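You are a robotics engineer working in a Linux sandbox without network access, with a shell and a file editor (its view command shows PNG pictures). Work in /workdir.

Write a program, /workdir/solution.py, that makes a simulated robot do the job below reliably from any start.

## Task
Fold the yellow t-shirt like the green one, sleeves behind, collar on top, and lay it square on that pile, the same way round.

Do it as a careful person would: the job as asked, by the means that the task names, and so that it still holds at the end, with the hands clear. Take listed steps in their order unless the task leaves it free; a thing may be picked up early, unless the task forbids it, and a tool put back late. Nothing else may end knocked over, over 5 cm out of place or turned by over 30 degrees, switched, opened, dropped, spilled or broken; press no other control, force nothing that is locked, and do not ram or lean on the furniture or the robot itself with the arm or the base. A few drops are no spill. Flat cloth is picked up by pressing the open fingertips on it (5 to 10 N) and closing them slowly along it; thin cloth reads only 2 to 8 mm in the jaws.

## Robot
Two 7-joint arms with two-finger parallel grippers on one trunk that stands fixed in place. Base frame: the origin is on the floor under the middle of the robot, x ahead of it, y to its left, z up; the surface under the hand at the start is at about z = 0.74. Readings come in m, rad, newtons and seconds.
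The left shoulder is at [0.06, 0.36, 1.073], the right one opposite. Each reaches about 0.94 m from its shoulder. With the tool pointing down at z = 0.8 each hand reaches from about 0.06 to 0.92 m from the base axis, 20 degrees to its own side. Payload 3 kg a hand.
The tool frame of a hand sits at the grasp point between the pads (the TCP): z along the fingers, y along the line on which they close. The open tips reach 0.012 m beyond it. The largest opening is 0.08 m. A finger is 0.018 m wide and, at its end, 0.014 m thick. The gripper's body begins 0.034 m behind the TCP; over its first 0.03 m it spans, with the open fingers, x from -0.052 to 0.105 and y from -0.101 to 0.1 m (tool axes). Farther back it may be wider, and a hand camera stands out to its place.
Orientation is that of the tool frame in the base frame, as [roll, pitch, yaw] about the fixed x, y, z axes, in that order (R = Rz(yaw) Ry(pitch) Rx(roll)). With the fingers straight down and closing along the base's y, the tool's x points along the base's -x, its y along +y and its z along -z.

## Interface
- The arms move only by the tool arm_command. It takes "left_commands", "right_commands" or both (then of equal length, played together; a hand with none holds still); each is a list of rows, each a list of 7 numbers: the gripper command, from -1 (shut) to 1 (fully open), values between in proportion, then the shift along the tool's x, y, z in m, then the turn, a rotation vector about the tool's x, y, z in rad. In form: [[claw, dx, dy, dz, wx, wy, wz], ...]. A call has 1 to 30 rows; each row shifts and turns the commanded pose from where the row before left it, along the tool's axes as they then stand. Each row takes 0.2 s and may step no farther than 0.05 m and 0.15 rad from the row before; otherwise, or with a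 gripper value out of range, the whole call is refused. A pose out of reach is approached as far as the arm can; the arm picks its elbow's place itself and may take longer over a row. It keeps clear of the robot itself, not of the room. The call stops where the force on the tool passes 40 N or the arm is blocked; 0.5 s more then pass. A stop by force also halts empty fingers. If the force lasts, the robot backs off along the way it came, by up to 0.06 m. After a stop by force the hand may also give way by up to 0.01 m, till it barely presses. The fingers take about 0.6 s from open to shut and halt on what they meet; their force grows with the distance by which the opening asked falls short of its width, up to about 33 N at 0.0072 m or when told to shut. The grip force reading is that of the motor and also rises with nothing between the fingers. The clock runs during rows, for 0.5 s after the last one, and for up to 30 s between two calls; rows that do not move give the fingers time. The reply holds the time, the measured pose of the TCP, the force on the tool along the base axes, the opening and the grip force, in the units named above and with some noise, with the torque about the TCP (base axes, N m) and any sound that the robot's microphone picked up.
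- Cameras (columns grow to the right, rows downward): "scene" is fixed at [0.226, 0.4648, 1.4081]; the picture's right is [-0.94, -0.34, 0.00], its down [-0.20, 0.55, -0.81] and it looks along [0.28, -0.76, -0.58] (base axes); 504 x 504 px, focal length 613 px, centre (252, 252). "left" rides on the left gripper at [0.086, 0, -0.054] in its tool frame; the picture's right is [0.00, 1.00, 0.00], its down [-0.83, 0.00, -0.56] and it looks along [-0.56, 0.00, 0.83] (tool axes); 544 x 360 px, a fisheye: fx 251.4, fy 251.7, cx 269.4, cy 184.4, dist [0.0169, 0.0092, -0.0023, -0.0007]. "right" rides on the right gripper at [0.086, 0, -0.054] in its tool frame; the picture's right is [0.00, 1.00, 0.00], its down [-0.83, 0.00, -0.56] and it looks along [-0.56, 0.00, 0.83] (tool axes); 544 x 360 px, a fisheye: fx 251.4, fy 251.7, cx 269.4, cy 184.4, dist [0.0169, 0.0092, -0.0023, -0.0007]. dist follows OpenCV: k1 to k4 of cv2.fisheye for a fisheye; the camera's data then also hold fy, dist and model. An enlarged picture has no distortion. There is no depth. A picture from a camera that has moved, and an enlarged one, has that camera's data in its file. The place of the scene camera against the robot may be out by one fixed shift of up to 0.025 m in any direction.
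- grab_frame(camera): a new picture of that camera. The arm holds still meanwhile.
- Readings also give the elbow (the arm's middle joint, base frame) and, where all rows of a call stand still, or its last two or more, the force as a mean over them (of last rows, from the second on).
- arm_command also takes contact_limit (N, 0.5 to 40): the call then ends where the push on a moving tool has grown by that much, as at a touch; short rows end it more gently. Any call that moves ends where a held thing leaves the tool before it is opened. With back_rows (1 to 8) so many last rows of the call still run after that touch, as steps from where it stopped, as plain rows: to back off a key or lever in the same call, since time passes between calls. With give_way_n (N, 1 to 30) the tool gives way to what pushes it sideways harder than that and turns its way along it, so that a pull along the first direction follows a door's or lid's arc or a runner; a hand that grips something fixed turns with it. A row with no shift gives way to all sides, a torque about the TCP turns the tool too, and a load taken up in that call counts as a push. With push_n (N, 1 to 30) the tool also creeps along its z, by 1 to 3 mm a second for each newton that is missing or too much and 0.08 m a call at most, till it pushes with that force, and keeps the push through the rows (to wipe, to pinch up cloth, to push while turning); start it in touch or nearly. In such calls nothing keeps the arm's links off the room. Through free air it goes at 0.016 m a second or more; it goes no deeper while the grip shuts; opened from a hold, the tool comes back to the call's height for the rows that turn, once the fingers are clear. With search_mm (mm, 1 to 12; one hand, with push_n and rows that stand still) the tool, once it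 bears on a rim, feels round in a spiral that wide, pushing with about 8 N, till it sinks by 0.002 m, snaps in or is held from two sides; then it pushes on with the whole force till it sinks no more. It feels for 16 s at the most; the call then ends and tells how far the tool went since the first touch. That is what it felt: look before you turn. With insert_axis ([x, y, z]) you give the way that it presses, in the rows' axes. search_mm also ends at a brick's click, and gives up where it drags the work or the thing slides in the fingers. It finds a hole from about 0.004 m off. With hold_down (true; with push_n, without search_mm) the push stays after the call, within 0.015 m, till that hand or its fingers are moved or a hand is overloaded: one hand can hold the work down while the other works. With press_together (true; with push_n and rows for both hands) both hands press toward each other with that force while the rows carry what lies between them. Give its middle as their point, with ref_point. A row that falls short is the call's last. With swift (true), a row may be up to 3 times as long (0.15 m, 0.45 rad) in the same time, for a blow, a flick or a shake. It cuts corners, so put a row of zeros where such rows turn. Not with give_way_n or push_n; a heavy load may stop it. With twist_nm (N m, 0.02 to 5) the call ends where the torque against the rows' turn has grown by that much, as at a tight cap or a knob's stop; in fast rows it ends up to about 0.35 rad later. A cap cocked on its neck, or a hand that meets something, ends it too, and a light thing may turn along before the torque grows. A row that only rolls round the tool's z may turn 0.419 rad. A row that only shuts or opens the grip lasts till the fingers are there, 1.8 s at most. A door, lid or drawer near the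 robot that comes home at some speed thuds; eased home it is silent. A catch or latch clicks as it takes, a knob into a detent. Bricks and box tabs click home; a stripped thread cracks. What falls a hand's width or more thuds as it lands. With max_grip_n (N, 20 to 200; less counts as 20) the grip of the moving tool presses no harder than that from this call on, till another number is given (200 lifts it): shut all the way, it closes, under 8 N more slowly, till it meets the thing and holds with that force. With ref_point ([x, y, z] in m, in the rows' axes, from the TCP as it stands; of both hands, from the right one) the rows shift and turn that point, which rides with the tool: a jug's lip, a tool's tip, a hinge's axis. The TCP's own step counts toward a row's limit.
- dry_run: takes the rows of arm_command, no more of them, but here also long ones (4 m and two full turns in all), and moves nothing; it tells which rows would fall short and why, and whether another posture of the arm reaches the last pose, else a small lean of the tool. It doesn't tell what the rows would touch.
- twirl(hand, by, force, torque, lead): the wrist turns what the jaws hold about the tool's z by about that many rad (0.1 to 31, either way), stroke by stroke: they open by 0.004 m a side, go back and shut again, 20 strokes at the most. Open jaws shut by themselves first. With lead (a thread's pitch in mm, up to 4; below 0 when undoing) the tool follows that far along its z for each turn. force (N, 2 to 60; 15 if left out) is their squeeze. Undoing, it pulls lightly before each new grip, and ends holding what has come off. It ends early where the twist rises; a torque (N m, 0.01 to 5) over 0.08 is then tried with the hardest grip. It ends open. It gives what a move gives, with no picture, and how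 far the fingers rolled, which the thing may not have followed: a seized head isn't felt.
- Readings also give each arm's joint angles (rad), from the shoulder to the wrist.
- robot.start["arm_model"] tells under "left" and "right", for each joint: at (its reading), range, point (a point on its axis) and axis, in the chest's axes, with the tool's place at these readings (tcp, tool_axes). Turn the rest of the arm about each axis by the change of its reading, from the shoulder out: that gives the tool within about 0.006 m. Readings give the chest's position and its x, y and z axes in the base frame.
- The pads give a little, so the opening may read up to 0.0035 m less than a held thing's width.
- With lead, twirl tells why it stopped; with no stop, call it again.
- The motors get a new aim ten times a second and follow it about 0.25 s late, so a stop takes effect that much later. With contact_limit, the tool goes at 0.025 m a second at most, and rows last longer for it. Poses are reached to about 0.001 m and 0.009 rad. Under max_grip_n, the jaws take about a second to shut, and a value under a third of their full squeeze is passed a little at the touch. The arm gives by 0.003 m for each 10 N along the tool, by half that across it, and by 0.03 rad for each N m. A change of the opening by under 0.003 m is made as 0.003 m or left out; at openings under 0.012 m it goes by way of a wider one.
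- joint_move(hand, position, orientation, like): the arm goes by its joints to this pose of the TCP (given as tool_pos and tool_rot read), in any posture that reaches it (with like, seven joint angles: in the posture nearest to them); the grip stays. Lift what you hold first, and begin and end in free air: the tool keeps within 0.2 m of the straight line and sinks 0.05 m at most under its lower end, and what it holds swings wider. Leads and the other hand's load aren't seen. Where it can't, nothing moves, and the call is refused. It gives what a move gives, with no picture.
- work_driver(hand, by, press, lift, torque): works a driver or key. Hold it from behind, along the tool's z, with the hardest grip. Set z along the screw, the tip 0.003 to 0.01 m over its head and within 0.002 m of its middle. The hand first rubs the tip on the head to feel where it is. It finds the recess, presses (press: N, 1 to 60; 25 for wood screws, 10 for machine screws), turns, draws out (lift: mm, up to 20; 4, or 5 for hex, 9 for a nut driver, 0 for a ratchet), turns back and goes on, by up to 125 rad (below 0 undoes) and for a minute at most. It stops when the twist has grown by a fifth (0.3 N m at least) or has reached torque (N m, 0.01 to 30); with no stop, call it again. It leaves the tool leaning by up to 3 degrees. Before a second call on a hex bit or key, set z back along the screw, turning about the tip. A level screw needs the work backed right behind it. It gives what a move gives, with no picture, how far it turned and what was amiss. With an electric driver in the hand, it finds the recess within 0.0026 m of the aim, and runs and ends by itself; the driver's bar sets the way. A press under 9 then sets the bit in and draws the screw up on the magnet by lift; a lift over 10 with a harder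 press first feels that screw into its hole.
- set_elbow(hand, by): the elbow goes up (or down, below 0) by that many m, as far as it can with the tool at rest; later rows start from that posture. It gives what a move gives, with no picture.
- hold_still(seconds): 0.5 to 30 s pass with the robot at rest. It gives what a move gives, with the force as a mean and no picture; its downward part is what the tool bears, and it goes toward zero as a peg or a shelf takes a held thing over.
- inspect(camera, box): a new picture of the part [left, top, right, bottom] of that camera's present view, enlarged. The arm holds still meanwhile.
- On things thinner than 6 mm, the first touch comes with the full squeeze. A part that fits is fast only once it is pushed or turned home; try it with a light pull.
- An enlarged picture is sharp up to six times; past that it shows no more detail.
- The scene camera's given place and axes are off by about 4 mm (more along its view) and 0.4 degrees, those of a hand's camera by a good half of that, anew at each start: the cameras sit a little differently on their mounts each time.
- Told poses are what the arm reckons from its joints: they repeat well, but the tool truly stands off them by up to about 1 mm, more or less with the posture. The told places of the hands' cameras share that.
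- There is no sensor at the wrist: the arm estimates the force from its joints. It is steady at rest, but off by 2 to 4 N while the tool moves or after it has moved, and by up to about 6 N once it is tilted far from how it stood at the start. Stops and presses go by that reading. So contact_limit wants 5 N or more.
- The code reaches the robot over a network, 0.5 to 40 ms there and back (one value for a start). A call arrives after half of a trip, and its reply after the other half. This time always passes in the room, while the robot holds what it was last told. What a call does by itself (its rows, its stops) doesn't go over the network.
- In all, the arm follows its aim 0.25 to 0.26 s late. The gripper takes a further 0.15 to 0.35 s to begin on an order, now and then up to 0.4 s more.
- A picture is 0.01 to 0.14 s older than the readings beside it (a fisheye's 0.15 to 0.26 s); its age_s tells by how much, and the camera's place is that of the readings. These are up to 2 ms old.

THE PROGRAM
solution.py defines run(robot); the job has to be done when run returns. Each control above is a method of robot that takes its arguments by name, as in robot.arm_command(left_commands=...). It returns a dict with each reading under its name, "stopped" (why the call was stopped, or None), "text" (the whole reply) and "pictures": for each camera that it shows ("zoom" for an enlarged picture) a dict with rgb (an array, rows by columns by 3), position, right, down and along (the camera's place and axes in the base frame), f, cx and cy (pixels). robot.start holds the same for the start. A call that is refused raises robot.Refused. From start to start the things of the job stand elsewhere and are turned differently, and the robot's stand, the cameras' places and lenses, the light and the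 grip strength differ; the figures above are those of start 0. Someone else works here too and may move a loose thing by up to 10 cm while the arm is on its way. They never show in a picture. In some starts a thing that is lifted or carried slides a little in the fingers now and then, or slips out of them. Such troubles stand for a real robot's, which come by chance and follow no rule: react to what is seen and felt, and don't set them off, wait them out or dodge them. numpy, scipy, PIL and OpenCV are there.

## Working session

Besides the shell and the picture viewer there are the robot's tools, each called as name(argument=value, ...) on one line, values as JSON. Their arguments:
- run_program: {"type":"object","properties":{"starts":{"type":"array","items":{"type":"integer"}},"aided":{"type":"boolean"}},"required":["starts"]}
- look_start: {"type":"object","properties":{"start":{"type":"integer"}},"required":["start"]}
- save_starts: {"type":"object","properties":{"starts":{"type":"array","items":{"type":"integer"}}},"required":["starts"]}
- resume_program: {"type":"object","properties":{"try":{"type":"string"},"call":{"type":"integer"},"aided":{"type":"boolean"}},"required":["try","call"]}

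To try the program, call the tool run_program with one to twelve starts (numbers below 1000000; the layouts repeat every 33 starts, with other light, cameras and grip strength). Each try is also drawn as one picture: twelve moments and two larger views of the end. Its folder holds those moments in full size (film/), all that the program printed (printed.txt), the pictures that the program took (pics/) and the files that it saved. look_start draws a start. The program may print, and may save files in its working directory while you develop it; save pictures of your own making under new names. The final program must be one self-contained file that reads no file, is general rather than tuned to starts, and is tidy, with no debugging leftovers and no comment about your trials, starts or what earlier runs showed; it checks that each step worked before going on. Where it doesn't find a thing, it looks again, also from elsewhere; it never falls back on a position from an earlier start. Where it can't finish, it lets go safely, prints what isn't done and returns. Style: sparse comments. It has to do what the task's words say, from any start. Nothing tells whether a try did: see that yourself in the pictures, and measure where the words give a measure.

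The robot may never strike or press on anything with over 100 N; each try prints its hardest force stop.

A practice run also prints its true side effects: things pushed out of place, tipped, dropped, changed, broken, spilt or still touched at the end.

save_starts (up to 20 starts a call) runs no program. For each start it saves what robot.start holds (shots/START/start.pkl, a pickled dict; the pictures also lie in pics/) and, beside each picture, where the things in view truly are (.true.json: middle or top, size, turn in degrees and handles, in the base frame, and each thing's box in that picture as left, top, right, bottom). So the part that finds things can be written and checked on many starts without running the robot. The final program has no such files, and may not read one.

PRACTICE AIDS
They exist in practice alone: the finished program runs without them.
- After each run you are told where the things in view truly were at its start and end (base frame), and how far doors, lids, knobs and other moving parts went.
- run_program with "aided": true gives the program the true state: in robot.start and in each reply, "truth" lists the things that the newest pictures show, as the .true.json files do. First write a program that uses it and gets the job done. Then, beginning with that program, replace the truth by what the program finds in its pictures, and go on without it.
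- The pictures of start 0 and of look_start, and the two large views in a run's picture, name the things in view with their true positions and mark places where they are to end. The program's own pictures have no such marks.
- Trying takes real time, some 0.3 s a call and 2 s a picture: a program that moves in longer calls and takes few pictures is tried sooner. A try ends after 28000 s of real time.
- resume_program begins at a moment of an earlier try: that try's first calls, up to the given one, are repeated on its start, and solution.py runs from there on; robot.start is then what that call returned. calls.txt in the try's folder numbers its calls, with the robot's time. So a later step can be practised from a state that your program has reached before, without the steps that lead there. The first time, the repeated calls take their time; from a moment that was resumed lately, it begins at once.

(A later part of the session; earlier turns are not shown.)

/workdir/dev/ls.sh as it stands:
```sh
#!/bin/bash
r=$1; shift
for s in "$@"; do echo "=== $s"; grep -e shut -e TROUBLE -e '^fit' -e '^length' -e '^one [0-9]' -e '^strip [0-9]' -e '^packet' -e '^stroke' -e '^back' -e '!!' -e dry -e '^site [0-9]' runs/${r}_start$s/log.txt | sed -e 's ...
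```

```bash
cd /workdir; bash dev/ls.sh 031 59 61 64 65; head -5 runs/031_start64/calls.txt; cat runs/031_start64/printed.txt runs/031_start65/printed.txt
```

```text
=== 59
site 0.292 -0.63 0.36 [0.463, -0.454] [0.459, -0.205]
fit top 0.162 [0.525, -0.17] -169.163 hem -0.223 -174.555 off [-0.265, -0.009] area 0.027 bs 1026.08 0.0 front False
 shut* t=19.6/128 | l [0.508 -0.251 0.763] w0.0047
length 0.236
 shut t=43.0/404 | l [0.456 0.07 0.756] w0.0079
 !! [array([0.48 , -0.258, 1.25 ])] ['stopped in row 4 (left hand): the held thing left the tool; the commanded pose is now the measured one']
TROUBLE stopped in row 4 (left hand): the held thing left the tool; the commanded pose is now the measured one
fit top 0.431 [0.389, 0.201] -17.651 hem -0.034 -44.863 off [-0.231, -0.009] area 0.039 bs 915.48 0.0 front False
 shut* t=67.9/517 | l [0.474 0.292 0.765] w0.0086
length 0.265
 shut* t=93.2/820 | l [0.477 0.039 0.754] w0.0032
length 0.444
 shut* t=108.4/1021 | l [0.482 0.29 0.773] w0.0031 | r [0.518 -0.14 0.754] w0.0033
fit top 0.247 [0.548, 0.102] -34.912 hem -0.053 -22.672 off [-0.165, -0.027] area 0.062 bs 765.36 16.76 front False
 shut* t=130.1/1198 | l [0.582 -0.163 0.756] w0.0035
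length 0.396
 shut* t=154.9/1385 | l [0.405 -0.085 0.755] w0.0088
length 0.404
 shut* t=175.7/1625 | l [0.479 0.29 0.776] w0.0055 | r [0.599 -0.081 0.754] w0.004
fit top 0.666 [0.498, -0.098] 41.548 hem 0.342 -2.519 off [-0.204, -0.079] area 0.095 bs 409.04 1.28 front True
 shut* t=199.4/1861 | l [0.45 0.039 0.755] w0.0034 | r [0.631 -0.16 0.754] w0.0035
fit top 0.548 [0.823, -0.02] 177.029 hem 0.548 -179.87 off [-0.005, -0.017] area 0.128 bs 84.88 0.0 front False
 shut t=226.6/2049 | l [0.416 0.108 0.756] w0.0037 | r [0.41 -0.121 0.754] w0.0033
fit top 0.441 [0.429, -0.173] 43.646 hem 0.569 39.313 off [-0.011, -0.007] area 0.121 bs 132.0 0.0 front True
 shut* t=252.2/2233 | l [0.654 0.177 0.754] w0.0034 | r [0.815 -0.002 0.757] w0.0037
fit top 0.538 [0.432, -0.167] 43.926 hem 0.558 39.702 off [-0.033, -0.002] area 0.121 bs 122.68 0.0 front True
 shut* t=277.1/2404 | l [0.638 0.191 0.754] w0.0044 | r [0.815 -0.002 0.757] w0.0036
fit top 0.583 [0.461, -0.197] 54.147 hem 0.599 51.022 off [-0.041, -0.024] area 0.122 bs 147.48 0.24 front True
 shut t=306.5/2593 | l [0.395 -0.093 0.754] w0.004 | r [0.59 -0.215 0.755] w0.0039
fit top 0.511 [0.815, -0.005] 178.08 hem 0.56 -173.653 off [-0.016, 0.03] area 0.124 bs 139.36 7.4 front False
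 shut t=332.0/2765 | l [0.404 0.099 0.754] w0.0043 | r [0.426 -0.157 0.755] w0.0035
fit top 0.54 [0.447, -0.207] 53.139 hem 0.574 48.424 off [-0.01, -0.041] area 0.126 bs 119.28 5.12 front True
 shut* t=360.7/2867 | l [0.826 -0.001 0.757] w0.0031
length 0.473
 shut t=375.9/3002 | l [0.481 0.292 0.776] w0.003 | r [0.419 -0.163 0.756] w0.0036
fit top 0.373 [0.531, -0.117] 34.99 hem 0.323 1.714 off [-0.214, -0.043] area 0.081 bs 598.68 33.84 front False
 shut* t=405.0/3241 | l [0.704 0.216 0.755] w0.0036
length 0.482
=== 61
site 0.382 -0.532 0.462 [0.618, -0.338] [0.619, -0.057]
fit top 0.24 [0.691, -0.05] 176.016 hem -0.192 166.239 off [-0.264, -0.018] area 0.029 bs 1009.48 0.0 front False
 shut* t=17.7/112 | l [0.662 -0.078 0.762] w0.0034
length 0.243
 shut* t=42.9/344 | l [0.512 0.174 0.754] w0.0034
length 0.434
 shut* t=60.5/560 | l [0.543 0.4 0.774] w0.0034 | r [0.495 -0.016 0.754] w0.0042
fit top 0.704 [0.573, 0.002] 45.697 hem 0.286 0.751 off [-0.19, -0.029] area 0.086 bs 487.68 0.64 front True
 shut* t=83.3/817 | l [0.517 0.138 0.755] w0.003 | r [0.717 -0.042 0.754] w0.0038
fit top 0.363 [0.856, 0.008] 161.536 hem 0.571 171.81 off [-0.013, 0.013] area 0.128 bs 103.88 2.64 front False
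 shut* t=111.7/1113 | l [0.49 0.254 0.755] w0.0038 | r [0.449 -0.007 0.754] w0.0034
fit top 0.492 [0.421, 0.037] 13.373 hem 0.625 13.222 off [-0.01, 0.005] area 0.126 bs 76.56 0.0 front True
 shut* t=138.2/1283 | l [0.856 0.015 0.758] w0.0
fit top 0.53 [0.43, 0.033] 13.351 hem 0.632 14.166 off [-0.009, 0.006] area 0.126 bs 74.76 0.0 front True
 shut* t=160.5/1426 | l [0.46 0.178 0.755] w0.0034 | r [0.556 -0.075 0.754] w0.0042
fit top 0.187 [0.812, 0.066] -175.152 hem 0.422 -178.115 off [-0.076, -0.075] area 0.11 bs 417.28 120.84 front False
 shut* t=183.4/1656 | l [0.501 0.242 0.755] w0.0042 | r [0.477 -0.027 0.754] w0.0042
fit top 0.364 [0.418, 0.061] 11.106 hem 0.569 13.715 off [-0.009, -0.01] area 0.119 bs 121.56 0.0 front True
 shut* t=205.7/1803 | l [0.848 0.014 0.765] w0.0
fit top 0.368 [0.422, 0.07] 7.625 hem 0.562 13.292 off [-0.012, 0.002] area 0.118 bs 147.12 0.0 front False
 shut* t=223.7/1887 | l [0.511 0.258 0.754] w0.0057
length 0.45
 shut* t=239.5/2021 | l [0.541 0.4 0.771] w0.0053 | r [0.479 -0.032 0.754] w0.0038
fit top 0.328 [0.518, 0.254] -29.955 hem 0.596 0.644 off [-0.152, 0.043] area 0.099 bs 433.84 20.08 front False
 shut* t=263.8/2216 | l [0.5 0.014 0.755] w0.0004
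fit top 0.303 [0.691, 0.318] -102.715 hem 0.527 -94.162 off [-0.111, 0.023] area 0.098 bs 404.84 32.32 front False
 shut* t=289.5/2344 | l [0.795 -0.09 0.759] w0.0027
length 0.49
 shut* t=310.0/2539 | l [0.544 0.398 0.774] w0.0015 | r [0.488 -0.073 0.754] w0.003
fit top 0.718 [0.562, 0.26] -44.246 hem 0.338 -99.643 off [-0.185, -0.153] area 0.101 bs 348.36 3.56 front False
 shut* t=333.8/2715 | l [0.698 0.316 0.756] w0.003 | r [0.511 0.123 0.754] w0.0023
fit top 0.722 [0.874, 0.071] 169.858 hem 0.679 169.206 off [-0.009, 0.003] area 0.132 bs 51.12 0.0 front True
 shut* t=359.0/2860 | l [0.476 0.056 0.756] w0.0038 | r [0.822 -0.004 0.756] w0.0038
one 0.484 [0.523, 0.004] 89.407 sides [0.083, 0.08, 0.077, 0.077, 0.08] bs 3.8 2.08
 shut* t=387.5/3011 | l [0.615 0.399 0.755] w0.0027 | r [0.609 0.045 0.754] w0.0034
 shut t=400.1/3137 | l [0.614 0.384 0.755] w0.0042 | r [0.609 0.045 0.754] w0.0034
strip 0.64 [0.52, 0.01] 88.313 widths [0.169, 0.165, 0.163, 0.163, 0.168] bs 0.0 0.0
stroke [0.613, -0.454] [-0.011, 1.0] 0.12 -112.261
stroke [0.616, -0.334] [0.024, 1.0] 0.03 -108.541
=== 64
site 0.28 -0.622 0.362 [0.567, -0.424] [0.506, -0.142]
fit top 0.25 [0.587, -0.132] -179.351 hem -0.169 178.551 off [-0.259, -0.0] area 0.03 bs 1006.76 0.0 front False
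 shut* t=16.1/149 | l [0.556 -0.201 0.76 ] w0.0042
length 0.256
 shut* t=39.6/367 | l [0.461 0.057 0.753] w0.003
length 0.447
 shut t=60.6/624 | l [0.479 0.3 0.775] w0.003 | r [0.502 -0.131 0.756] w0.0036
fit top 0.274 [0.558, 0.108] -17.769 hem -0.086 3.36 off [-0.255, -0.029] area 0.06 bs 826.16 49.16 front False
 shut* t=86.8/887 | l [0.726 0.277 0.755] w0.0028
length 0.473
 shut* t=102.1/1069 | l [0.479 0.301 0.776] w0.0028 | r [0.496 -0.159 0.753] w0.0108
fit top 0.235 [0.548, 0.104] -19.484 hem -0.133 -0.054 off [-0.255, -0.024] area 0.058 bs 838.12 38.88 front False
 shut* t=126.0/1241 | l [0.612 -0.128 0.758] w0.006
length 0.398
 shut* t=145.8/1411 | l [0.493 -0.084 0.754] w0.0032
length 0.421
 shut t=160.6/1597 | l [0.481 0.3 0.775] w0.0032 | r [0.539 -0.104 0.755] w0.0038
fit top 0.76 [0.49, -0.087] 44.551 hem 0.292 -1.577 off [-0.221, -0.089] area 0.097 bs 393.76 0.0 front True
 shut* t=184.9/1862 | l [0.437 0.05 0.754] w0.0036 | r [0.629 -0.14 0.755] w0.003
fit top 0.628 [0.823, -0.011] 177.862 hem 0.544 177.107 off [-0.0, -0.018] area 0.138 bs 33.24 0.2 front False
 shut t=204.5/1970 | l [0.43 0.134 0.754] w0.005 | r [0.399 -0.112 0.755] w0.0026
fit top 0.543 [0.395, -0.06] 24.451 hem 0.567 30.938 off [-0.027, 0.004] area 0.12 bs 137.4 0.0 front True
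 shut t=229.7/2170 | l [0.676 0.214 0.756] w0.0048 | r [0.822 -0.015 0.759] w0.0032
fit top 0.753 [0.406, -0.05] 25.154 hem 0.556 30.709 off [-0.049, 0.011] area 0.123 bs 137.08 0.32 front True
 shut* t=258.7/2385 | l [0.401 0.074 0.754] w0.0036 | r [0.501 -0.133 0.756] w0.0036
fit top 0.615 [0.819, -0.004] -177.858 hem 0.435 177.92 off [-0.007, 0.0] area 0.126 bs 89.04 0.0 front False
 shut* t=284.0/2579 | l [0.414 0.116 0.754] w0.0042 | r [0.428 -0.143 0.757] w0.004
fit top 0.459 [0.427, -0.105] 36.743 hem 0.63 31.76 off [-0.026, -0.032] area 0.117 bs 184.16 2.08 front True
 shut* t=309.9/2763 | l [0.693 0.223 0.754] w0.0044 | r [0.829 -0.008 0.76 ] w0.0036
fit top 0.67 [0.407, -0.098] 33.457 hem 0.681 30.149 off [-0.004, -0.022] area 0.136 bs 39.6 1.08 front True
 shut t=339.1/2884 | l [0.706 0.173 0.754] w0.0036 | r [0.397 -0.003 0.755] w0.004
one 0.637 [0.522, -0.082] 89.467 sides [0.085, 0.082, 0.082, 0.087, 0.083] bs 0.0 3.48
 shut t=365.8/3061 | l [0.606 0.317 0.755] w0.004 | r [0.612 -0.04 0.756] w0.0042
strip 0.756 [0.531, -0.083] 90.384 widths [0.173, 0.163, 0.164, 0.169, 0.169] bs 0.0 0.0
stroke [0.687, -0.502] [-0.818, 0.575] 0.113 -17.891
stroke [0.473, -0.494] [-0.014, 1.0] 0.03 -97.808
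strip 0.709 [0.53, -0.083] 89.924 widths [0.171, 0.161, 0.165, 0.167, 0.169] bs 0.0 0.0
 shut t=429.3/3294 | l [0.588 0.154 0.758] w0.007 | r [0.475 0.156 0.759] w0.0068
=== 65
site 0.38 -0.632 0.362 [0.601, -0.474] [0.613, -0.218]
fit top 0.21 [0.68, -0.182] -171.389 hem -0.193 -179.335 off [-0.264, -0.018] area 0.029 bs 1013.4 0.0 front False
 shut* t=22.5/229 | l [0.657 -0.265 0.762] w0.0053 | r [0.33 -0.299 1.15 ] w0.08
length 0.288
 shut* t=43.5/421 | l [0.524 0.026 0.752] w0.0038
length 0.453
 shut* t=63.1/680 | l [0.54 0.302 0.778] w0.0038 | r [0.516 -0.136 0.755] w0.0042
fit top 0.731 [0.573, -0.082] 38.306 hem 0.35 0.627 off [-0.185, -0.025] area 0.094 bs 464.28 3.68 front True
 shut* t=86.9/977 | l [0.534 0.058 0.754] w0.0032 | r [0.702 -0.152 0.755] w0.0031
fit top 0.468 [0.837, -0.005] 176.769 hem 0.665 -179.998 off [-0.017, 0.008] area 0.132 bs 72.24 13.08 front False
 shut t=110.9/1180 | l [0.432 0.143 0.754] w0.0034 | r [0.438 -0.119 0.755] w0.0046
fit top 0.71 [0.443, -0.098] 24.262 hem 0.613 22.223 off [-0.008, -0.019] area 0.133 bs 53.6 0.0 front True
 shut* t=135.8/1370 | l [0.776 0.121 0.754] w0.0044 | r [0.448 -0.004 0.755] w0.0037
one 0.529 [0.531, -0.089] 89.961 sides [0.086, 0.084, 0.084, 0.082, 0.087] bs 2.44 2.96
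 shut* t=164.3/1596 | l [0.605 0.312 0.754] w0.0031 | r [0.622 -0.046 0.755] w0.0043
strip 0.503 [0.537, -0.099] 91.394 widths [0.168, 0.161, 0.163, 0.153, 0.149] bs 1.12 0.0
stroke [0.609, -0.568] [-0.134, 0.991] 0.106 -65.106
strip 0.494 [0.537, -0.099] 91.402 widths [0.167, 0.161, 0.161, 0.153, 0.15] bs 1.12 0.0
 shut* t=216.4/1908 | l [0.587 0.14 0.756] w0.0046 | r [0.475 0.138 0.758] w0.0066
strip 0.529 [0.532, -0.107] 90.727 widths [0.169, 0.165, 0.165, 0.157, 0.159] bs 14.56 0.0
 shut* t=236.7/2042 | l [0.586 0.13 0.756] w0.0048 | r [0.473 0.132 0.758] w0.007
strip 0.471 [0.527, -0.11] 89.753 widths [0.169, 0.163, 0.159, 0.161, 0.159] bs 23.2 0.0
TROUBLE the side folds are untidy
fit top 0.217 [0.621, 0.173] -168.349 hem 0.182 178.985 off [-0.25, 0.038] area 0.064 bs 782.92 45.12 front False
 shut* t=252.7/2138 | l [0.475 0.317 0.756] w0.0023
length 0.439
 shut* t=268.7/2282 | l [0.539 0.302 0.777] w0.0023 | r [0.602 -0.121 0.755] w0.0032
fit top 0.724 [0.556, -0.062] 48.219 hem 0.181 85.071 off [-0.195, 0.127] area 0.105 bs 325.08 0.44 front True
 shut* t=292.8/2490 | l [0.493 0.069 0.754] w0.0038 | r [0.696 -0.108 0.754] w0.0042
fit top 0.257 [0.827, 0.063] 165.002 hem 0.61 169.758 off [-0.048, 0.031] area 0.128 bs 190.8 60.76 front False
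 shut* t=317.0/2648 | l [0.485 0.265 0.754] w0.0032 | r [0.442 0.004 0.754] w0.0031
fit top 0.735 [0.431, 0.012] 14.043 hem 0.626 11.34 off [-0.006, -0.024] area 0.135 bs 38.12 0.16 front True
 shut* t=341.2/2805 | l [0.802 0.165 0.754] w0.0041 | r [0.451 0.115 0.755] w0.0038
one 0.594 [0.523, -0.089] 90.038 sides [0.083, 0.085, 0.087, 0.084, 0.082] bs 0.08 4.48
 shut* t=369.2/2928 | l [0.607 0.309 0.754] w0.0042 | r [0.616 -0.046 0.755] w0.0044
strip 0.678 [0.531, -0.091] 90.367 widths [0.171, 0.169, 0.173, 0.175, 0.169] bs 0.04 0.0
strip 0.678 [0.531, -0.091] 90.375 widths [0.171, 0.167, 0.171, 0.175, 0.168] bs 0.04 0.0
 shut* t=401.0/3116 | l [0.584 0.148 0.759] w0.0068 | r [0.47 0.148 0.758] w0.0065
1 0.1 s dry_run
2 1.2 s arm_command
3 1.2 s grab_frame
4 1.3 s grab_frame
5 3.8 s joint_move
time cap
time cap
```

```bash
cd /workdir; python3 -m dev.sv 7 260 031_start48 031_start55 031_start47
```

```text
(no output)
```

View /workdir/dev/m1.png

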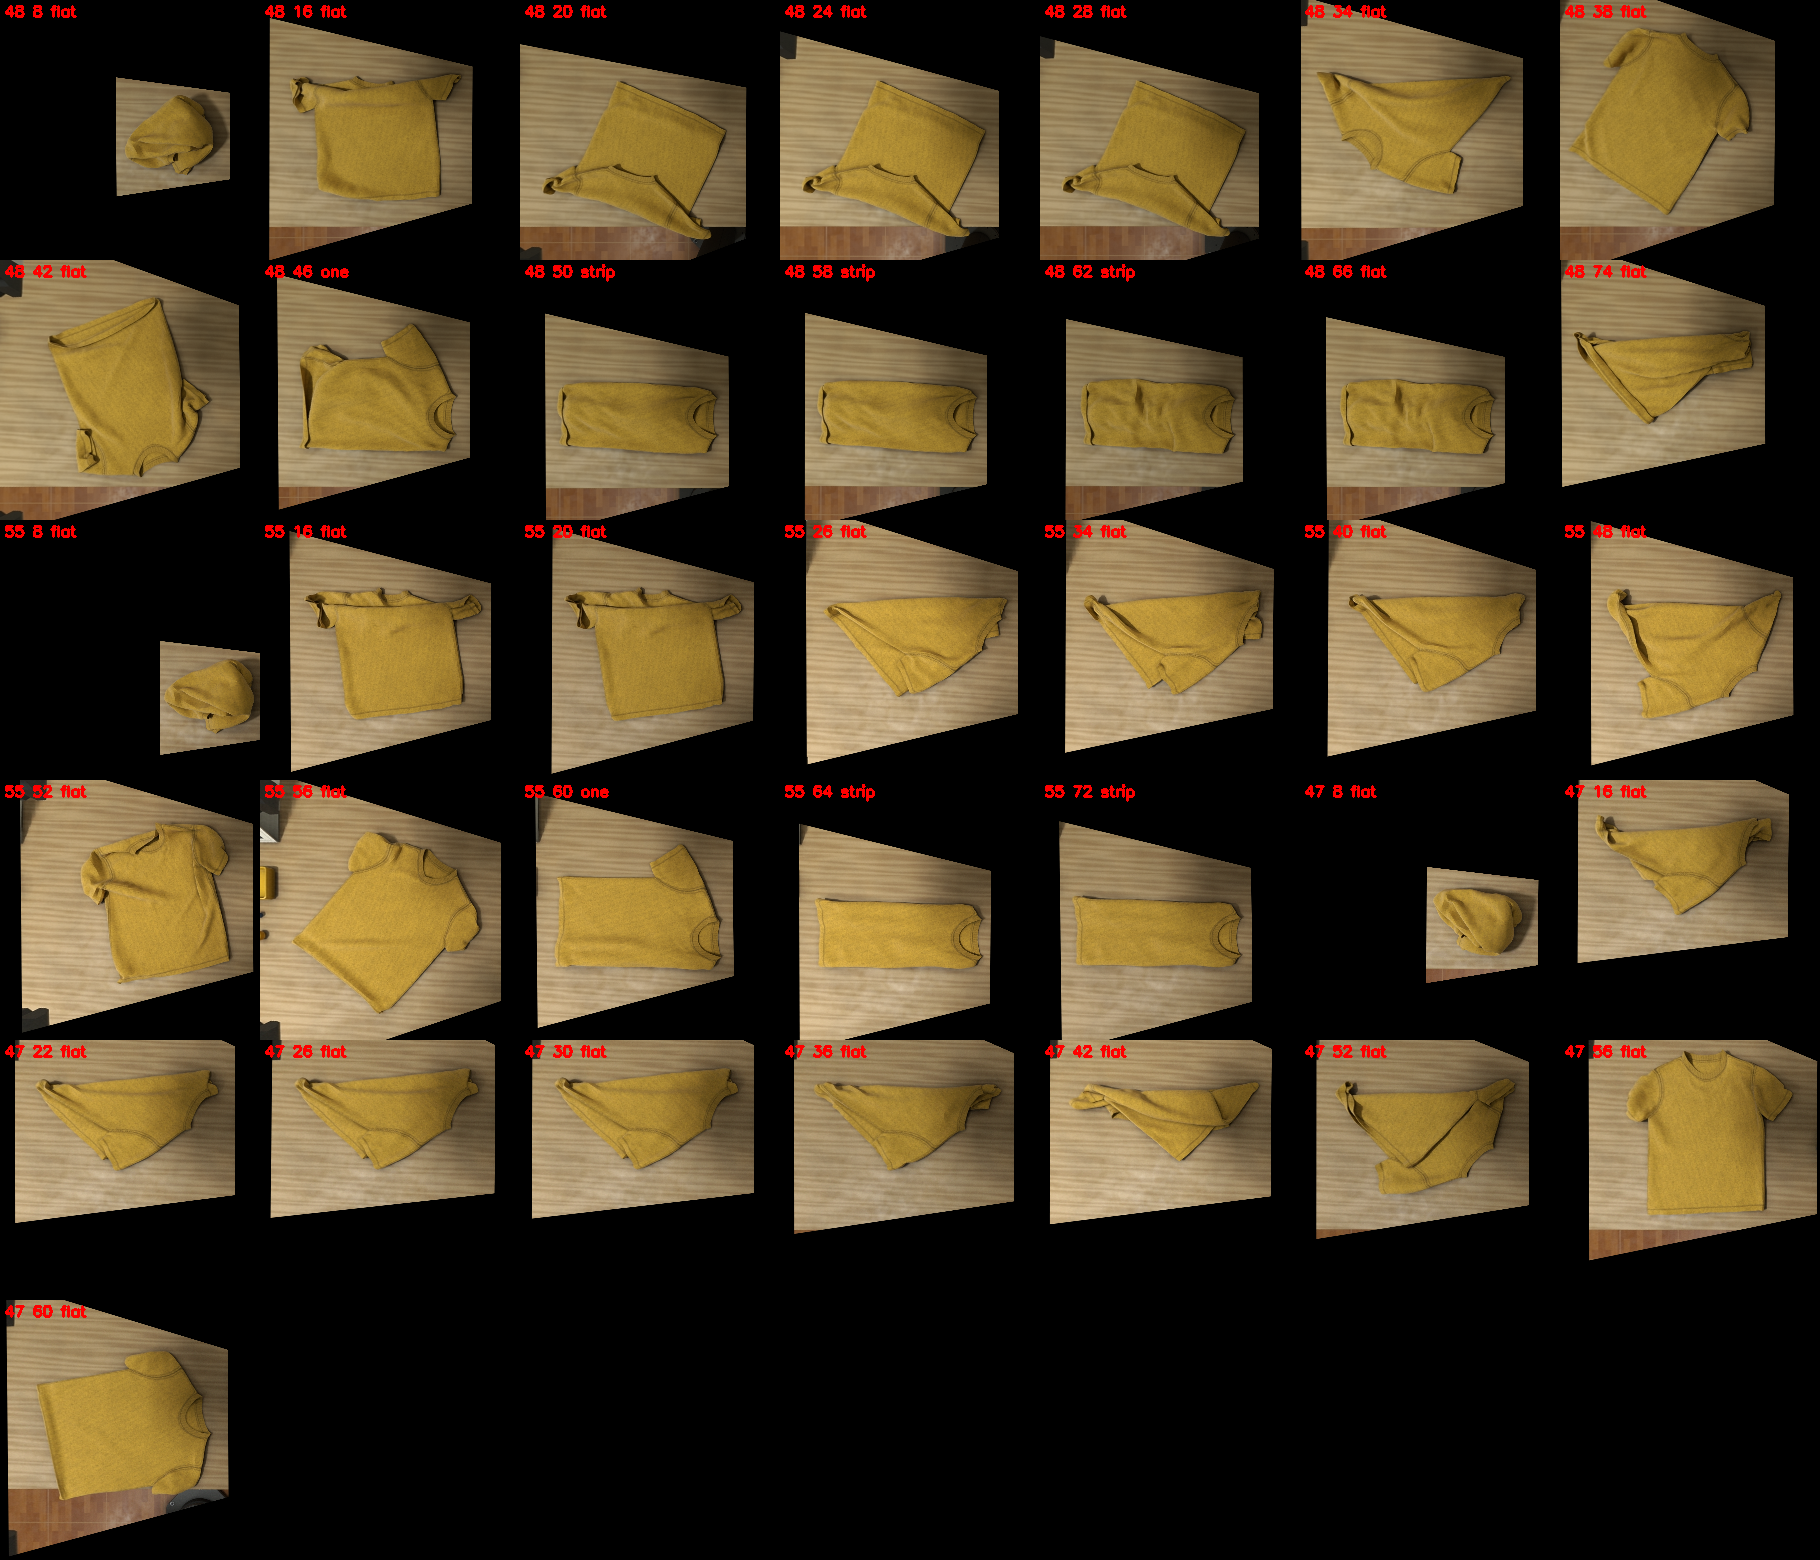

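```bash
cd /workdir; python3 -m dev.sv 8 240 031_start59 031_start61 031_start64 031_start65
```

```text
(no output)
```

View /workdir/dev/m1.png

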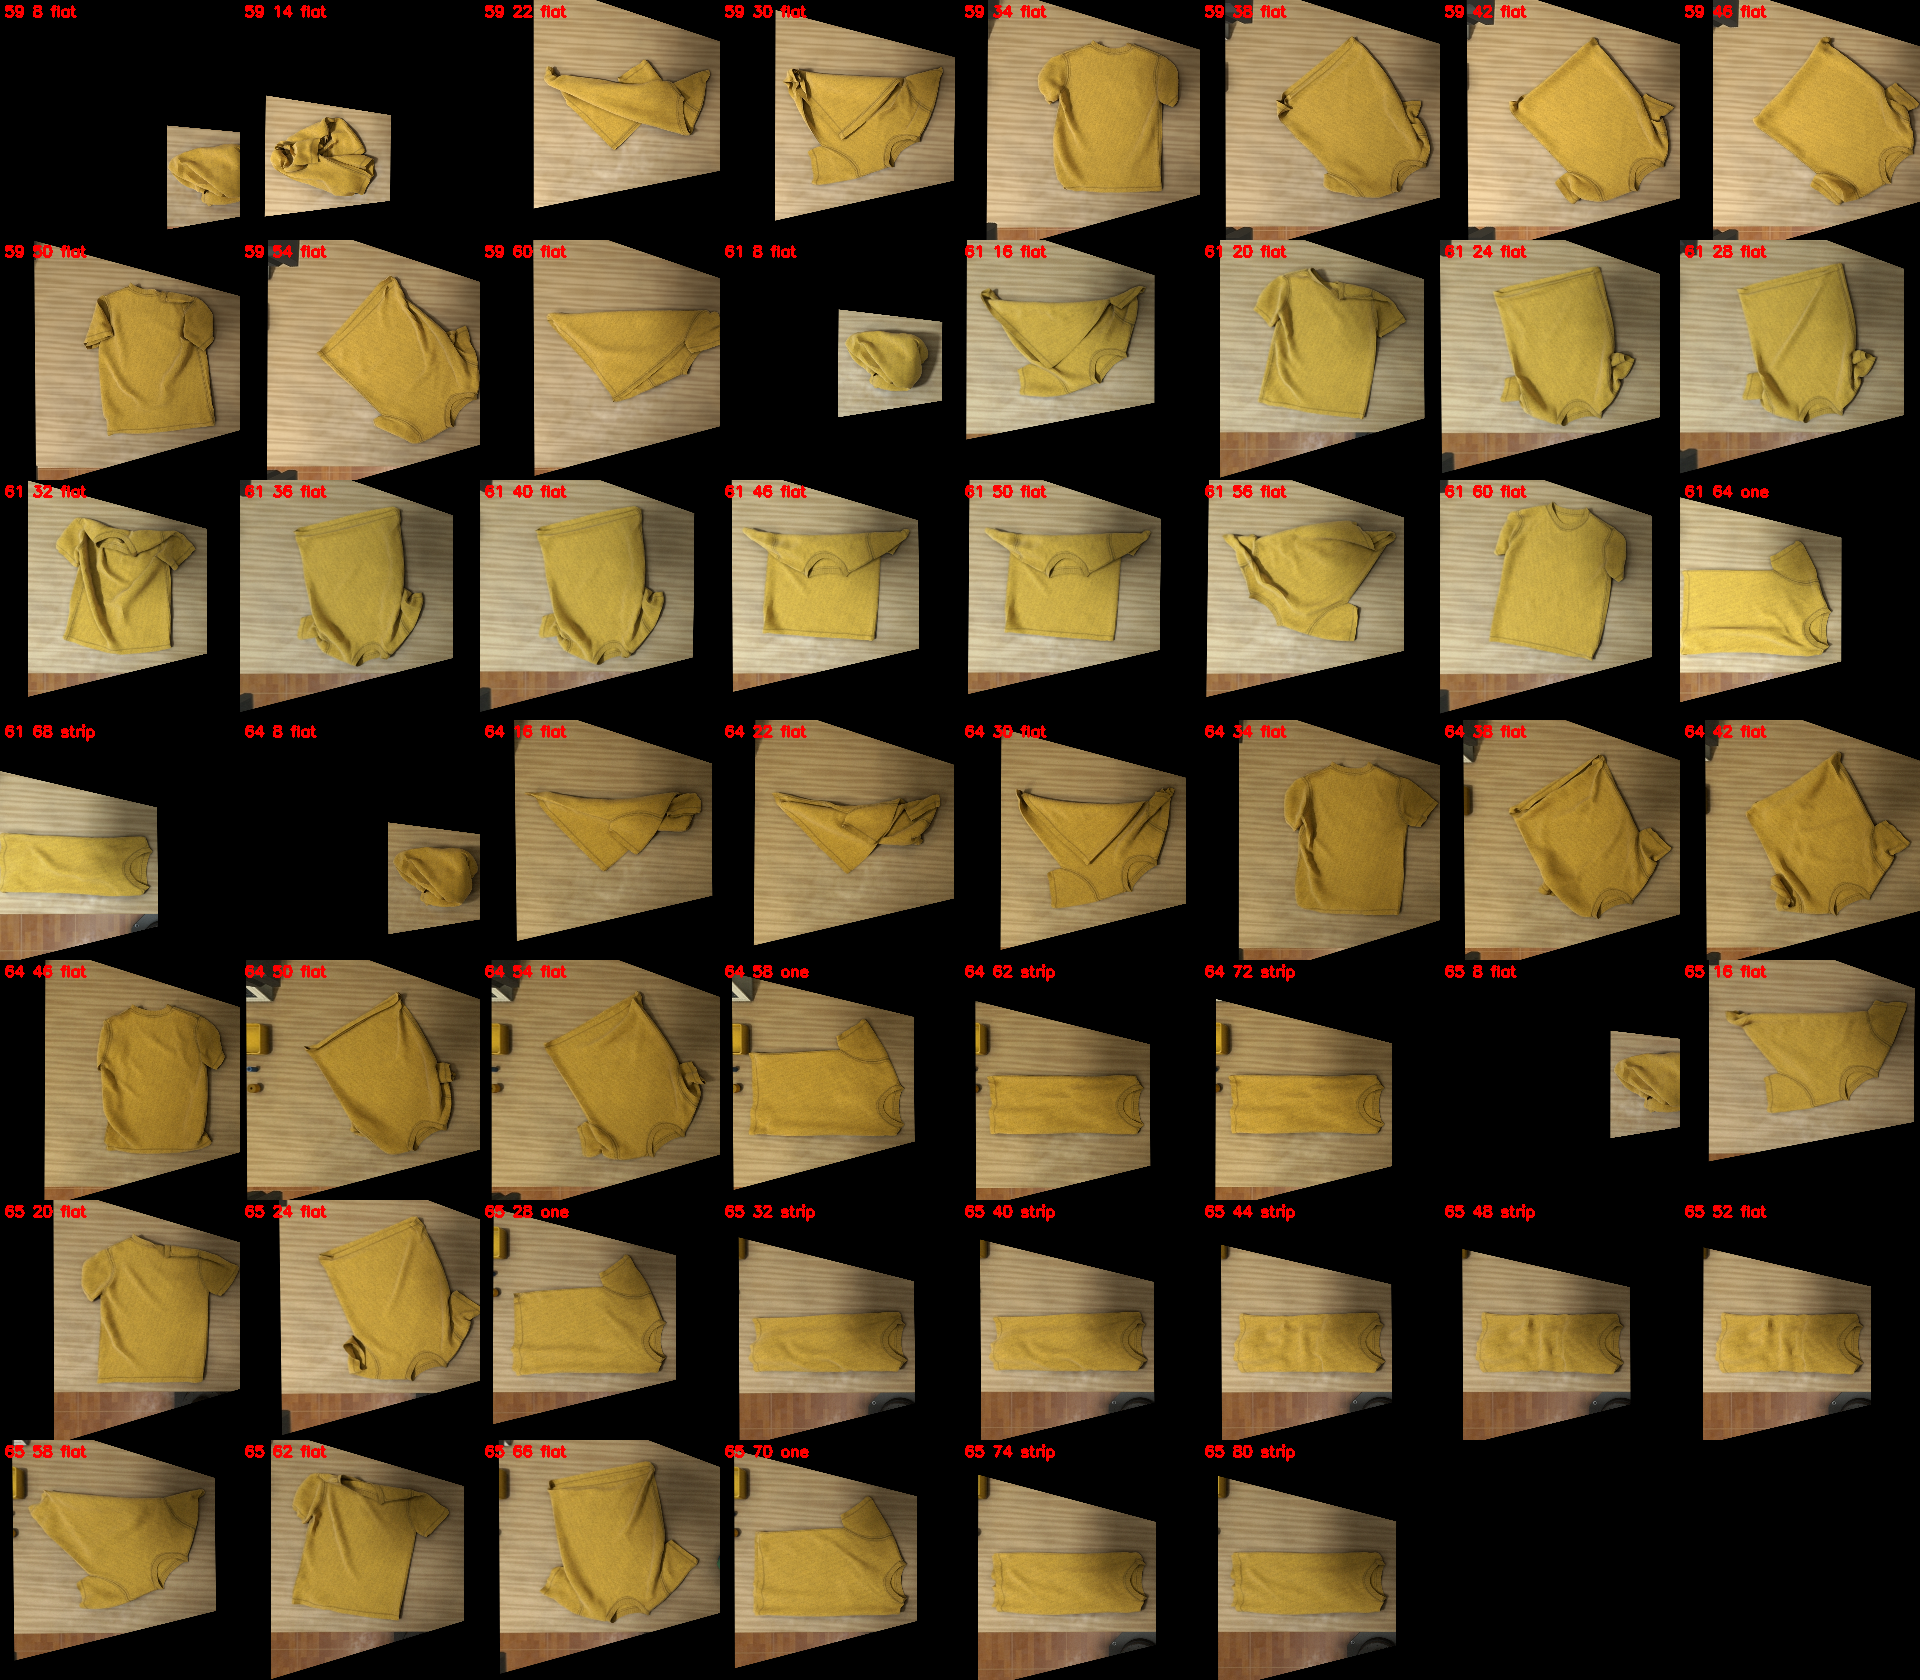

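```bash
cd /workdir; for s in 64 65; do echo == $s; grep -e near -e shut runs/031_start$s/log.txt | sed -e 's/ el .*//' | cut -c1-200; done; tail -3 runs/031_start64/calls.txt; ls runs/031_start64/film | head -20
```

```text
== 64
  near t=12.6/57 | l [ 0.555 -0.2    0.766] F[1.2, 0.5, 1.4] w0.042 | r [ 0.33 -0.3   1.15] F[-0.5, -0.3, 2.0] w0.08
  shut* t=16.1/149 | l [ 0.556 -0.201  0.76 ] F[0.9, -1.1, 6.4] w0.0042 | r [ 0.33 -0.3   1.15] F[-0.5, -0.3, 2.0] w0.08
  near t=32.3/310 | l [0.461 0.057 0.754] F[0.6, 0.8, 2.0] w0.0416 | r [ 0.33 -0.3   1.15] F[-1.6, -1.4, 1.9] w0.08
  shut* t=39.6/367 | l [0.461 0.057 0.753] F[0.5, 2.3, 6.0] w0.003 | r [ 0.33 -0.3   1.15] F[-1.5, -1.0, 1.9] w0.08
  near t=53.5/544 | l [0.479 0.3   0.775] F[1.0, 0.6, 1.1] w0.003 | r [ 0.501 -0.131  0.756] F[-1.2, -0.9, 9.5] w0.042
  shut t=60.6/624 | l [0.479 0.3   0.775] F[1.0, 0.7, 1.3] w0.003 | r [ 0.502 -0.131  0.756] F[-0.4, -0.7, 10.0] w0.0036
  near t=79.1/773 | l [0.725 0.277 0.763] F[1.2, 0.8, 1.6] w0.0418 | r [ 0.33 -0.3   1.15] F[-1.3, -1.4, 2.0] w0.0798
  shut* t=86.8/887 | l [0.726 0.277 0.755] F[0.4, 0.8, 6.0] w0.0028 | r [ 0.33 -0.3   1.15] F[-1.4, -1.5, 2.1] w0.0798
  near t=100.3/1050 | l [0.479 0.301 0.776] F[-0.6, 1.2, 1.7] w0.0028 | r [ 0.496 -0.159  0.753] F[-1.0, -0.8, 3.3] w0.0418
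  shut* t=102.1/1069 | l [0.479 0.301 0.776] F[-0.6, 1.9, 1.1] w0.0028 | r [ 0.496 -0.159  0.753] F[-0.2, -1.6, 4.5] w0.0108
  near t=122.9/1213 | l [ 0.613 -0.128  0.766] F[0.1, 1.3, 0.8] w0.042 | r [ 0.33 -0.3   1.15] F[-1.0, -1.2, 2.3] w0.08
  shut* t=126.0/1241 | l [ 0.612 -0.128  0.758] F[1.1, 0.2, 5.1] w0.006 | r [ 0.33 -0.3   1.15] F[-1.1, -1.2, 2.2] w0.08
  near t=142.7/1382 | l [ 0.492 -0.084  0.754] F[0.7, -0.2, 1.8] w0.0418 | r [ 0.33 -0.3   1.15] F[-1.3, -0.8, 1.2] w0.08
  shut* t=145.8/1411 | l [ 0.493 -0.084  0.754] F[-1.5, 0.8, 6.9] w0.0032 | r [ 0.33 -0.3   1.15] F[-1.3, -0.9, 1.3] w0.08
  near t=158.0/1547 | l [0.481 0.3   0.775] F[0.9, 0.1, -0.3] w0.0032 | r [ 0.539 -0.104  0.755] F[-1.9, -0.6, 7.5] w0.0418
  shut t=160.6/1597 | l [0.481 0.3   0.775] F[0.8, 0.2, -0.5] w0.0032 | r [ 0.539 -0.104  0.755] F[-2.2, -0.1, 8.7] w0.0038
  near t=178.0/1797 | l [0.437 0.05  0.754] F[0.9, 1.6, 3.8] w0.036 | r [ 0.629 -0.14   0.755] F[-2.4, 0.1, 7.8] w0.0356
  shut* t=184.9/1862 | l [0.437 0.05  0.754] F[1.9, 0.4, 6.1] w0.0036 | r [ 0.629 -0.14   0.755] F[-2.4, -0.8, 5.9] w0.003
  near t=202.7/1959 | l [0.431 0.134 0.754] F[-1.0, 0.3, 8.0] w0.0356 | r [ 0.398 -0.112  0.755] F[-1.8, -2.5, 9.9] w0.0356
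  shut t=204.5/1970 | l [0.43  0.134 0.754] F[-0.7, -0.3, 7.1] w0.005 | r [ 0.399 -0.112  0.755] F[0.8, -0.1, 8.2] w0.0026
  near t=222.4/2102 | l [0.676 0.214 0.756] F[1.4, 0.9, 8.6] w0.036 | r [ 0.822 -0.014  0.759] F[-0.8, -0.7, 5.6] w0.0356
  shut t=229.7/2170 | l [0.676 0.214 0.756] F[2.2, 0.7, 7.1] w0.0048 | r [ 0.822 -0.015  0.759] F[-0.8, -0.2, 5.7] w0.0032
  near t=247.0/2284 | l [0.401 0.074 0.754] F[0.9, 0.0, 4.3] w0.0358 | r [ 0.501 -0.133  0.755] F[-1.9, -0.9, 7.7] w0.0362
  shut* t=258.7/2385 | l [0.401 0.074 0.754] F[1.7, 1.5, 6.2] w0.0036 | r [ 0.501 -0.133  0.756] F[-1.0, -0.6, 6.2] w0.0036
  near t=276.9/2519 | l [0.413 0.116 0.754] F[0.5, -0.8, 4.1] w0.0356 | r [ 0.428 -0.142  0.756] F[-2.3, -1.3, 11.6] w0.0356
  shut* t=284.0/2579 | l [0.414 0.116 0.754] F[-0.6, 1.1, 6.1] w0.0042 | r [ 0.428 -0.143  0.757] F[-2.0, -0.6, 6.0] w0.004
  near t=302.8/2689 | l [0.693 0.224 0.754] F[1.0, 1.8, 3.7] w0.0364 | r [ 0.83  -0.009  0.759] F[-2.1, -1.6, 7.1] w0.0356
  shut* t=309.9/2763 | l [0.693 0.223 0.754] F[2.0, 0.9, 4.9] w0.0044 | r [ 0.829 -0.008  0.76 ] F[-1.6, -0.4, 7.0] w0.0036
  near t=331.9/2853 | l [0.707 0.174 0.754] F[1.2, 1.0, 5.5] w0.0362 | r [ 0.396 -0.003  0.755] F[-1.1, -0.4, 8.1] w0.036
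  shut t=339.1/2884 | l [0.706 0.173 0.754] F[0.1, 2.3, 4.6] w0.0036 | r [ 0.397 -0.003  0.755] F[-2.7, -1.8, 9.2] w0.004
  near t=358.6/2983 | l [0.605 0.318 0.755] F[1.4, 0.1, 5.2] w0.0358 | r [ 0.612 -0.04   0.755] F[-1.2, -1.9, 7.5] w0.036
  shut t=365.8/3061 | l [0.606 0.317 0.755] F[3.6, 0.5, 5.1] w0.004 | r [ 0.612 -0.04   0.756] F[-1.4, -1.5, 9.0] w0.0042
  near t=425.9/3247 | l [0.588 0.155 0.758] F[1.1, 1.8, 6.8] w0.064 | r [0.475 0.156 0.758] F[-1.0, -2.2, 8.5] w0.064
  shut t=429.3/3294 | l [0.588 0.154 0.758] F[0.7, 1.0, 6.1] w0.007 | r [0.475 0.156 0.759] F[-1.4, -1.1, 8.0] w0.0068
== 65
  near t=14.8/57 | l [ 0.652 -0.259  0.77 ] F[1.0, -2.6, 1.9] w0.042 | r [ 0.33 -0.3   1.15] F[-0.5, 3.1, 0.6] w0.08
  shut* t=22.5/229 | l [ 0.657 -0.265  0.762] F[-0.8, -0.3, 6.5] w0.0053 | r [ 0.33  -0.299  1.15 ] F[-0.5, 3.2, 0.7] w0.08
  near t=40.9/390 | l [0.524 0.027 0.754] F[0.9, -1.1, 0.3] w0.0419 | r [ 0.33 -0.3   1.15] F[-2.0, 1.4, -1.8] w0.08
  shut* t=43.5/421 | l [0.524 0.026 0.752] F[0.2, -0.2, 2.5] w0.0038 | r [ 0.33 -0.3   1.15] F[-1.1, 1.9, -0.9] w0.08
  near t=56.4/603 | l [0.54  0.302 0.778] F[0.7, -0.3, 0.4] w0.0038 | r [ 0.516 -0.137  0.755] F[-0.3, 2.3, 2.1] w0.042
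  shut* t=63.1/680 | l [0.54  0.302 0.778] F[0.7, -0.3, 0.5] w0.0038 | r [ 0.516 -0.136  0.755] F[-1.7, 0.0, 5.8] w0.0042
  near t=80.0/870 | l [0.534 0.058 0.754] F[0.5, -0.5, 5.4] w0.0356 | r [ 0.702 -0.152  0.754] F[-0.1, 1.2, 2.4] w0.0356
  shut* t=86.9/977 | l [0.534 0.058 0.754] F[-0.2, -0.1, 6.0] w0.0032 | r [ 0.702 -0.152  0.755] F[-2.5, 1.7, 6.1] w0.0031
  near t=103.7/1119 | l [0.432 0.143 0.754] F[-0.8, -0.2, 7.7] w0.0358 | r [ 0.437 -0.119  0.755] F[-2.0, 0.7, 7.4] w0.0358
  shut t=110.9/1180 | l [0.432 0.143 0.754] F[-0.6, -0.5, 5.2] w0.0034 | r [ 0.438 -0.119  0.755] F[-1.3, 1.8, 3.2] w0.0046
  near t=128.9/1297 | l [0.775 0.12  0.754] F[0.9, -0.6, 3.2] w0.0355 | r [ 0.446 -0.003  0.755] F[-1.7, 1.0, 2.8] w0.0358
  shut* t=135.8/1370 | l [0.776 0.121 0.754] F[2.2, -0.8, 6.2] w0.0044 | r [ 0.448 -0.004  0.755] F[-0.8, 0.6, 6.1] w0.0037
  near t=156.8/1494 | l [0.605 0.312 0.754] F[-0.9, -0.7, 3.8] w0.036 | r [ 0.622 -0.046  0.755] F[-0.9, 2.5, 3.9] w0.0355
  shut* t=164.3/1596 | l [0.605 0.312 0.754] F[-1.1, -1.1, 6.0] w0.0031 | r [ 0.622 -0.046  0.755] F[0.4, 2.6, 5.7] w0.0043
  near t=203.3/1768 | l [0.588 0.14  0.757] F[0.8, 0.6, 2.3] w0.064 | r [0.474 0.138 0.758] F[-0.9, 0.7, 4.4] w0.0636
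  shut* t=216.4/1908 | l [0.587 0.14  0.756] F[-0.5, -0.2, 6.4] w0.0046 | r [0.475 0.138 0.758] F[-0.7, -0.3, 6.2] w0.0066
  near t=227.9/1957 | l [0.587 0.132 0.758] F[1.9, -0.5, 1.5] w0.064 | r [0.473 0.131 0.758] F[0.4, 1.6, 3.6] w0.064
  shut* t=236.7/2042 | l [0.586 0.13  0.756] F[0.5, -0.1, 6.8] w0.0048 | r [0.473 0.132 0.758] F[0.0, 1.6, 6.0] w0.007
  near t=250.6/2114 | l [0.474 0.317 0.765] F[0.0, 0.1, 0.0] w0.042 | r [ 0.331 -0.3    1.15 ] F[-1.4, 1.6, -0.7] w0.08
  shut* t=252.7/2138 | l [0.475 0.317 0.756] F[-0.1, -1.4, 5.0] w0.0023 | r [ 0.33 -0.3   1.15] F[-1.0, 1.4, -1.2] w0.08
  near t=266.1/2260 | l [0.539 0.302 0.777] F[-0.2, -1.5, 0.1] w0.0023 | r [ 0.602 -0.121  0.755] F[-0.6, 2.0, 3.0] w0.042
  shut* t=268.7/2282 | l [0.539 0.302 0.777] F[0.0, -1.4, 0.2] w0.0023 | r [ 0.602 -0.121  0.755] F[-2.9, 2.2, 6.0] w0.0032
  near t=285.5/2419 | l [0.493 0.069 0.754] F[0.8, -1.3, 2.6] w0.0359 | r [ 0.697 -0.109  0.755] F[-1.4, 1.1, 3.6] w0.036
  shut* t=292.8/2490 | l [0.493 0.069 0.754] F[-0.4, -0.8, 7.1] w0.0038 | r [ 0.696 -0.108  0.754] F[-3.2, 0.7, 4.6] w0.0042
  near t=310.2/2608 | l [0.484 0.266 0.754] F[0.7, -1.7, 3.6] w0.0358 | r [0.442 0.004 0.755] F[-0.6, 0.0, 1.8] w0.0356
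  shut* t=317.0/2648 | l [0.485 0.265 0.754] F[0.9, -1.8, 5.9] w0.0032 | r [0.442 0.004 0.754] F[-2.2, 2.7, 6.2] w0.0031
  near t=334.1/2766 | l [0.802 0.165 0.754] F[1.0, -1.0, 3.6] w0.0365 | r [0.45  0.114 0.755] F[-2.5, -0.2, 4.9] w0.0362
  shut* t=341.2/2805 | l [0.802 0.165 0.754] F[-0.5, -0.8, 5.7] w0.0041 | r [0.451 0.115 0.755] F[-1.5, 0.8, 6.1] w0.0038
  near t=362.1/2876 | l [0.607 0.309 0.754] F[1.5, -2.3, 4.4] w0.0361 | r [ 0.616 -0.046  0.755] F[-1.7, -0.2, 1.6] w0.0362
  shut* t=369.2/2928 | l [0.607 0.309 0.754] F[2.1, -0.8, 6.2] w0.0042 | r [ 0.616 -0.046  0.755] F[0.7, 0.2, 5.9] w0.0044
  near t=393.5/3042 | l [0.584 0.148 0.758] F[0.3, -0.4, 5.0] w0.0636 | r [0.47  0.147 0.758] F[-1.1, -2.1, 4.4] w0.064
  shut* t=401.0/3116 | l [0.584 0.148 0.759] F[2.1, -0.8, 5.9] w0.0068 | r [0.47  0.148 0.758] F[-0.5, 0.4, 3.9] w0.0065
322 429.4 s dry_run
323 433.1 s arm_command
324 433.1 s dry_run
00_0s.png
01_21s.png
02_52s.png
03_76s.png
04_106s.png
05_131s.png
06_169s.png
07_209s.png
08_262s.png
09_310s.png
10_385s.png
11_433s.png
```

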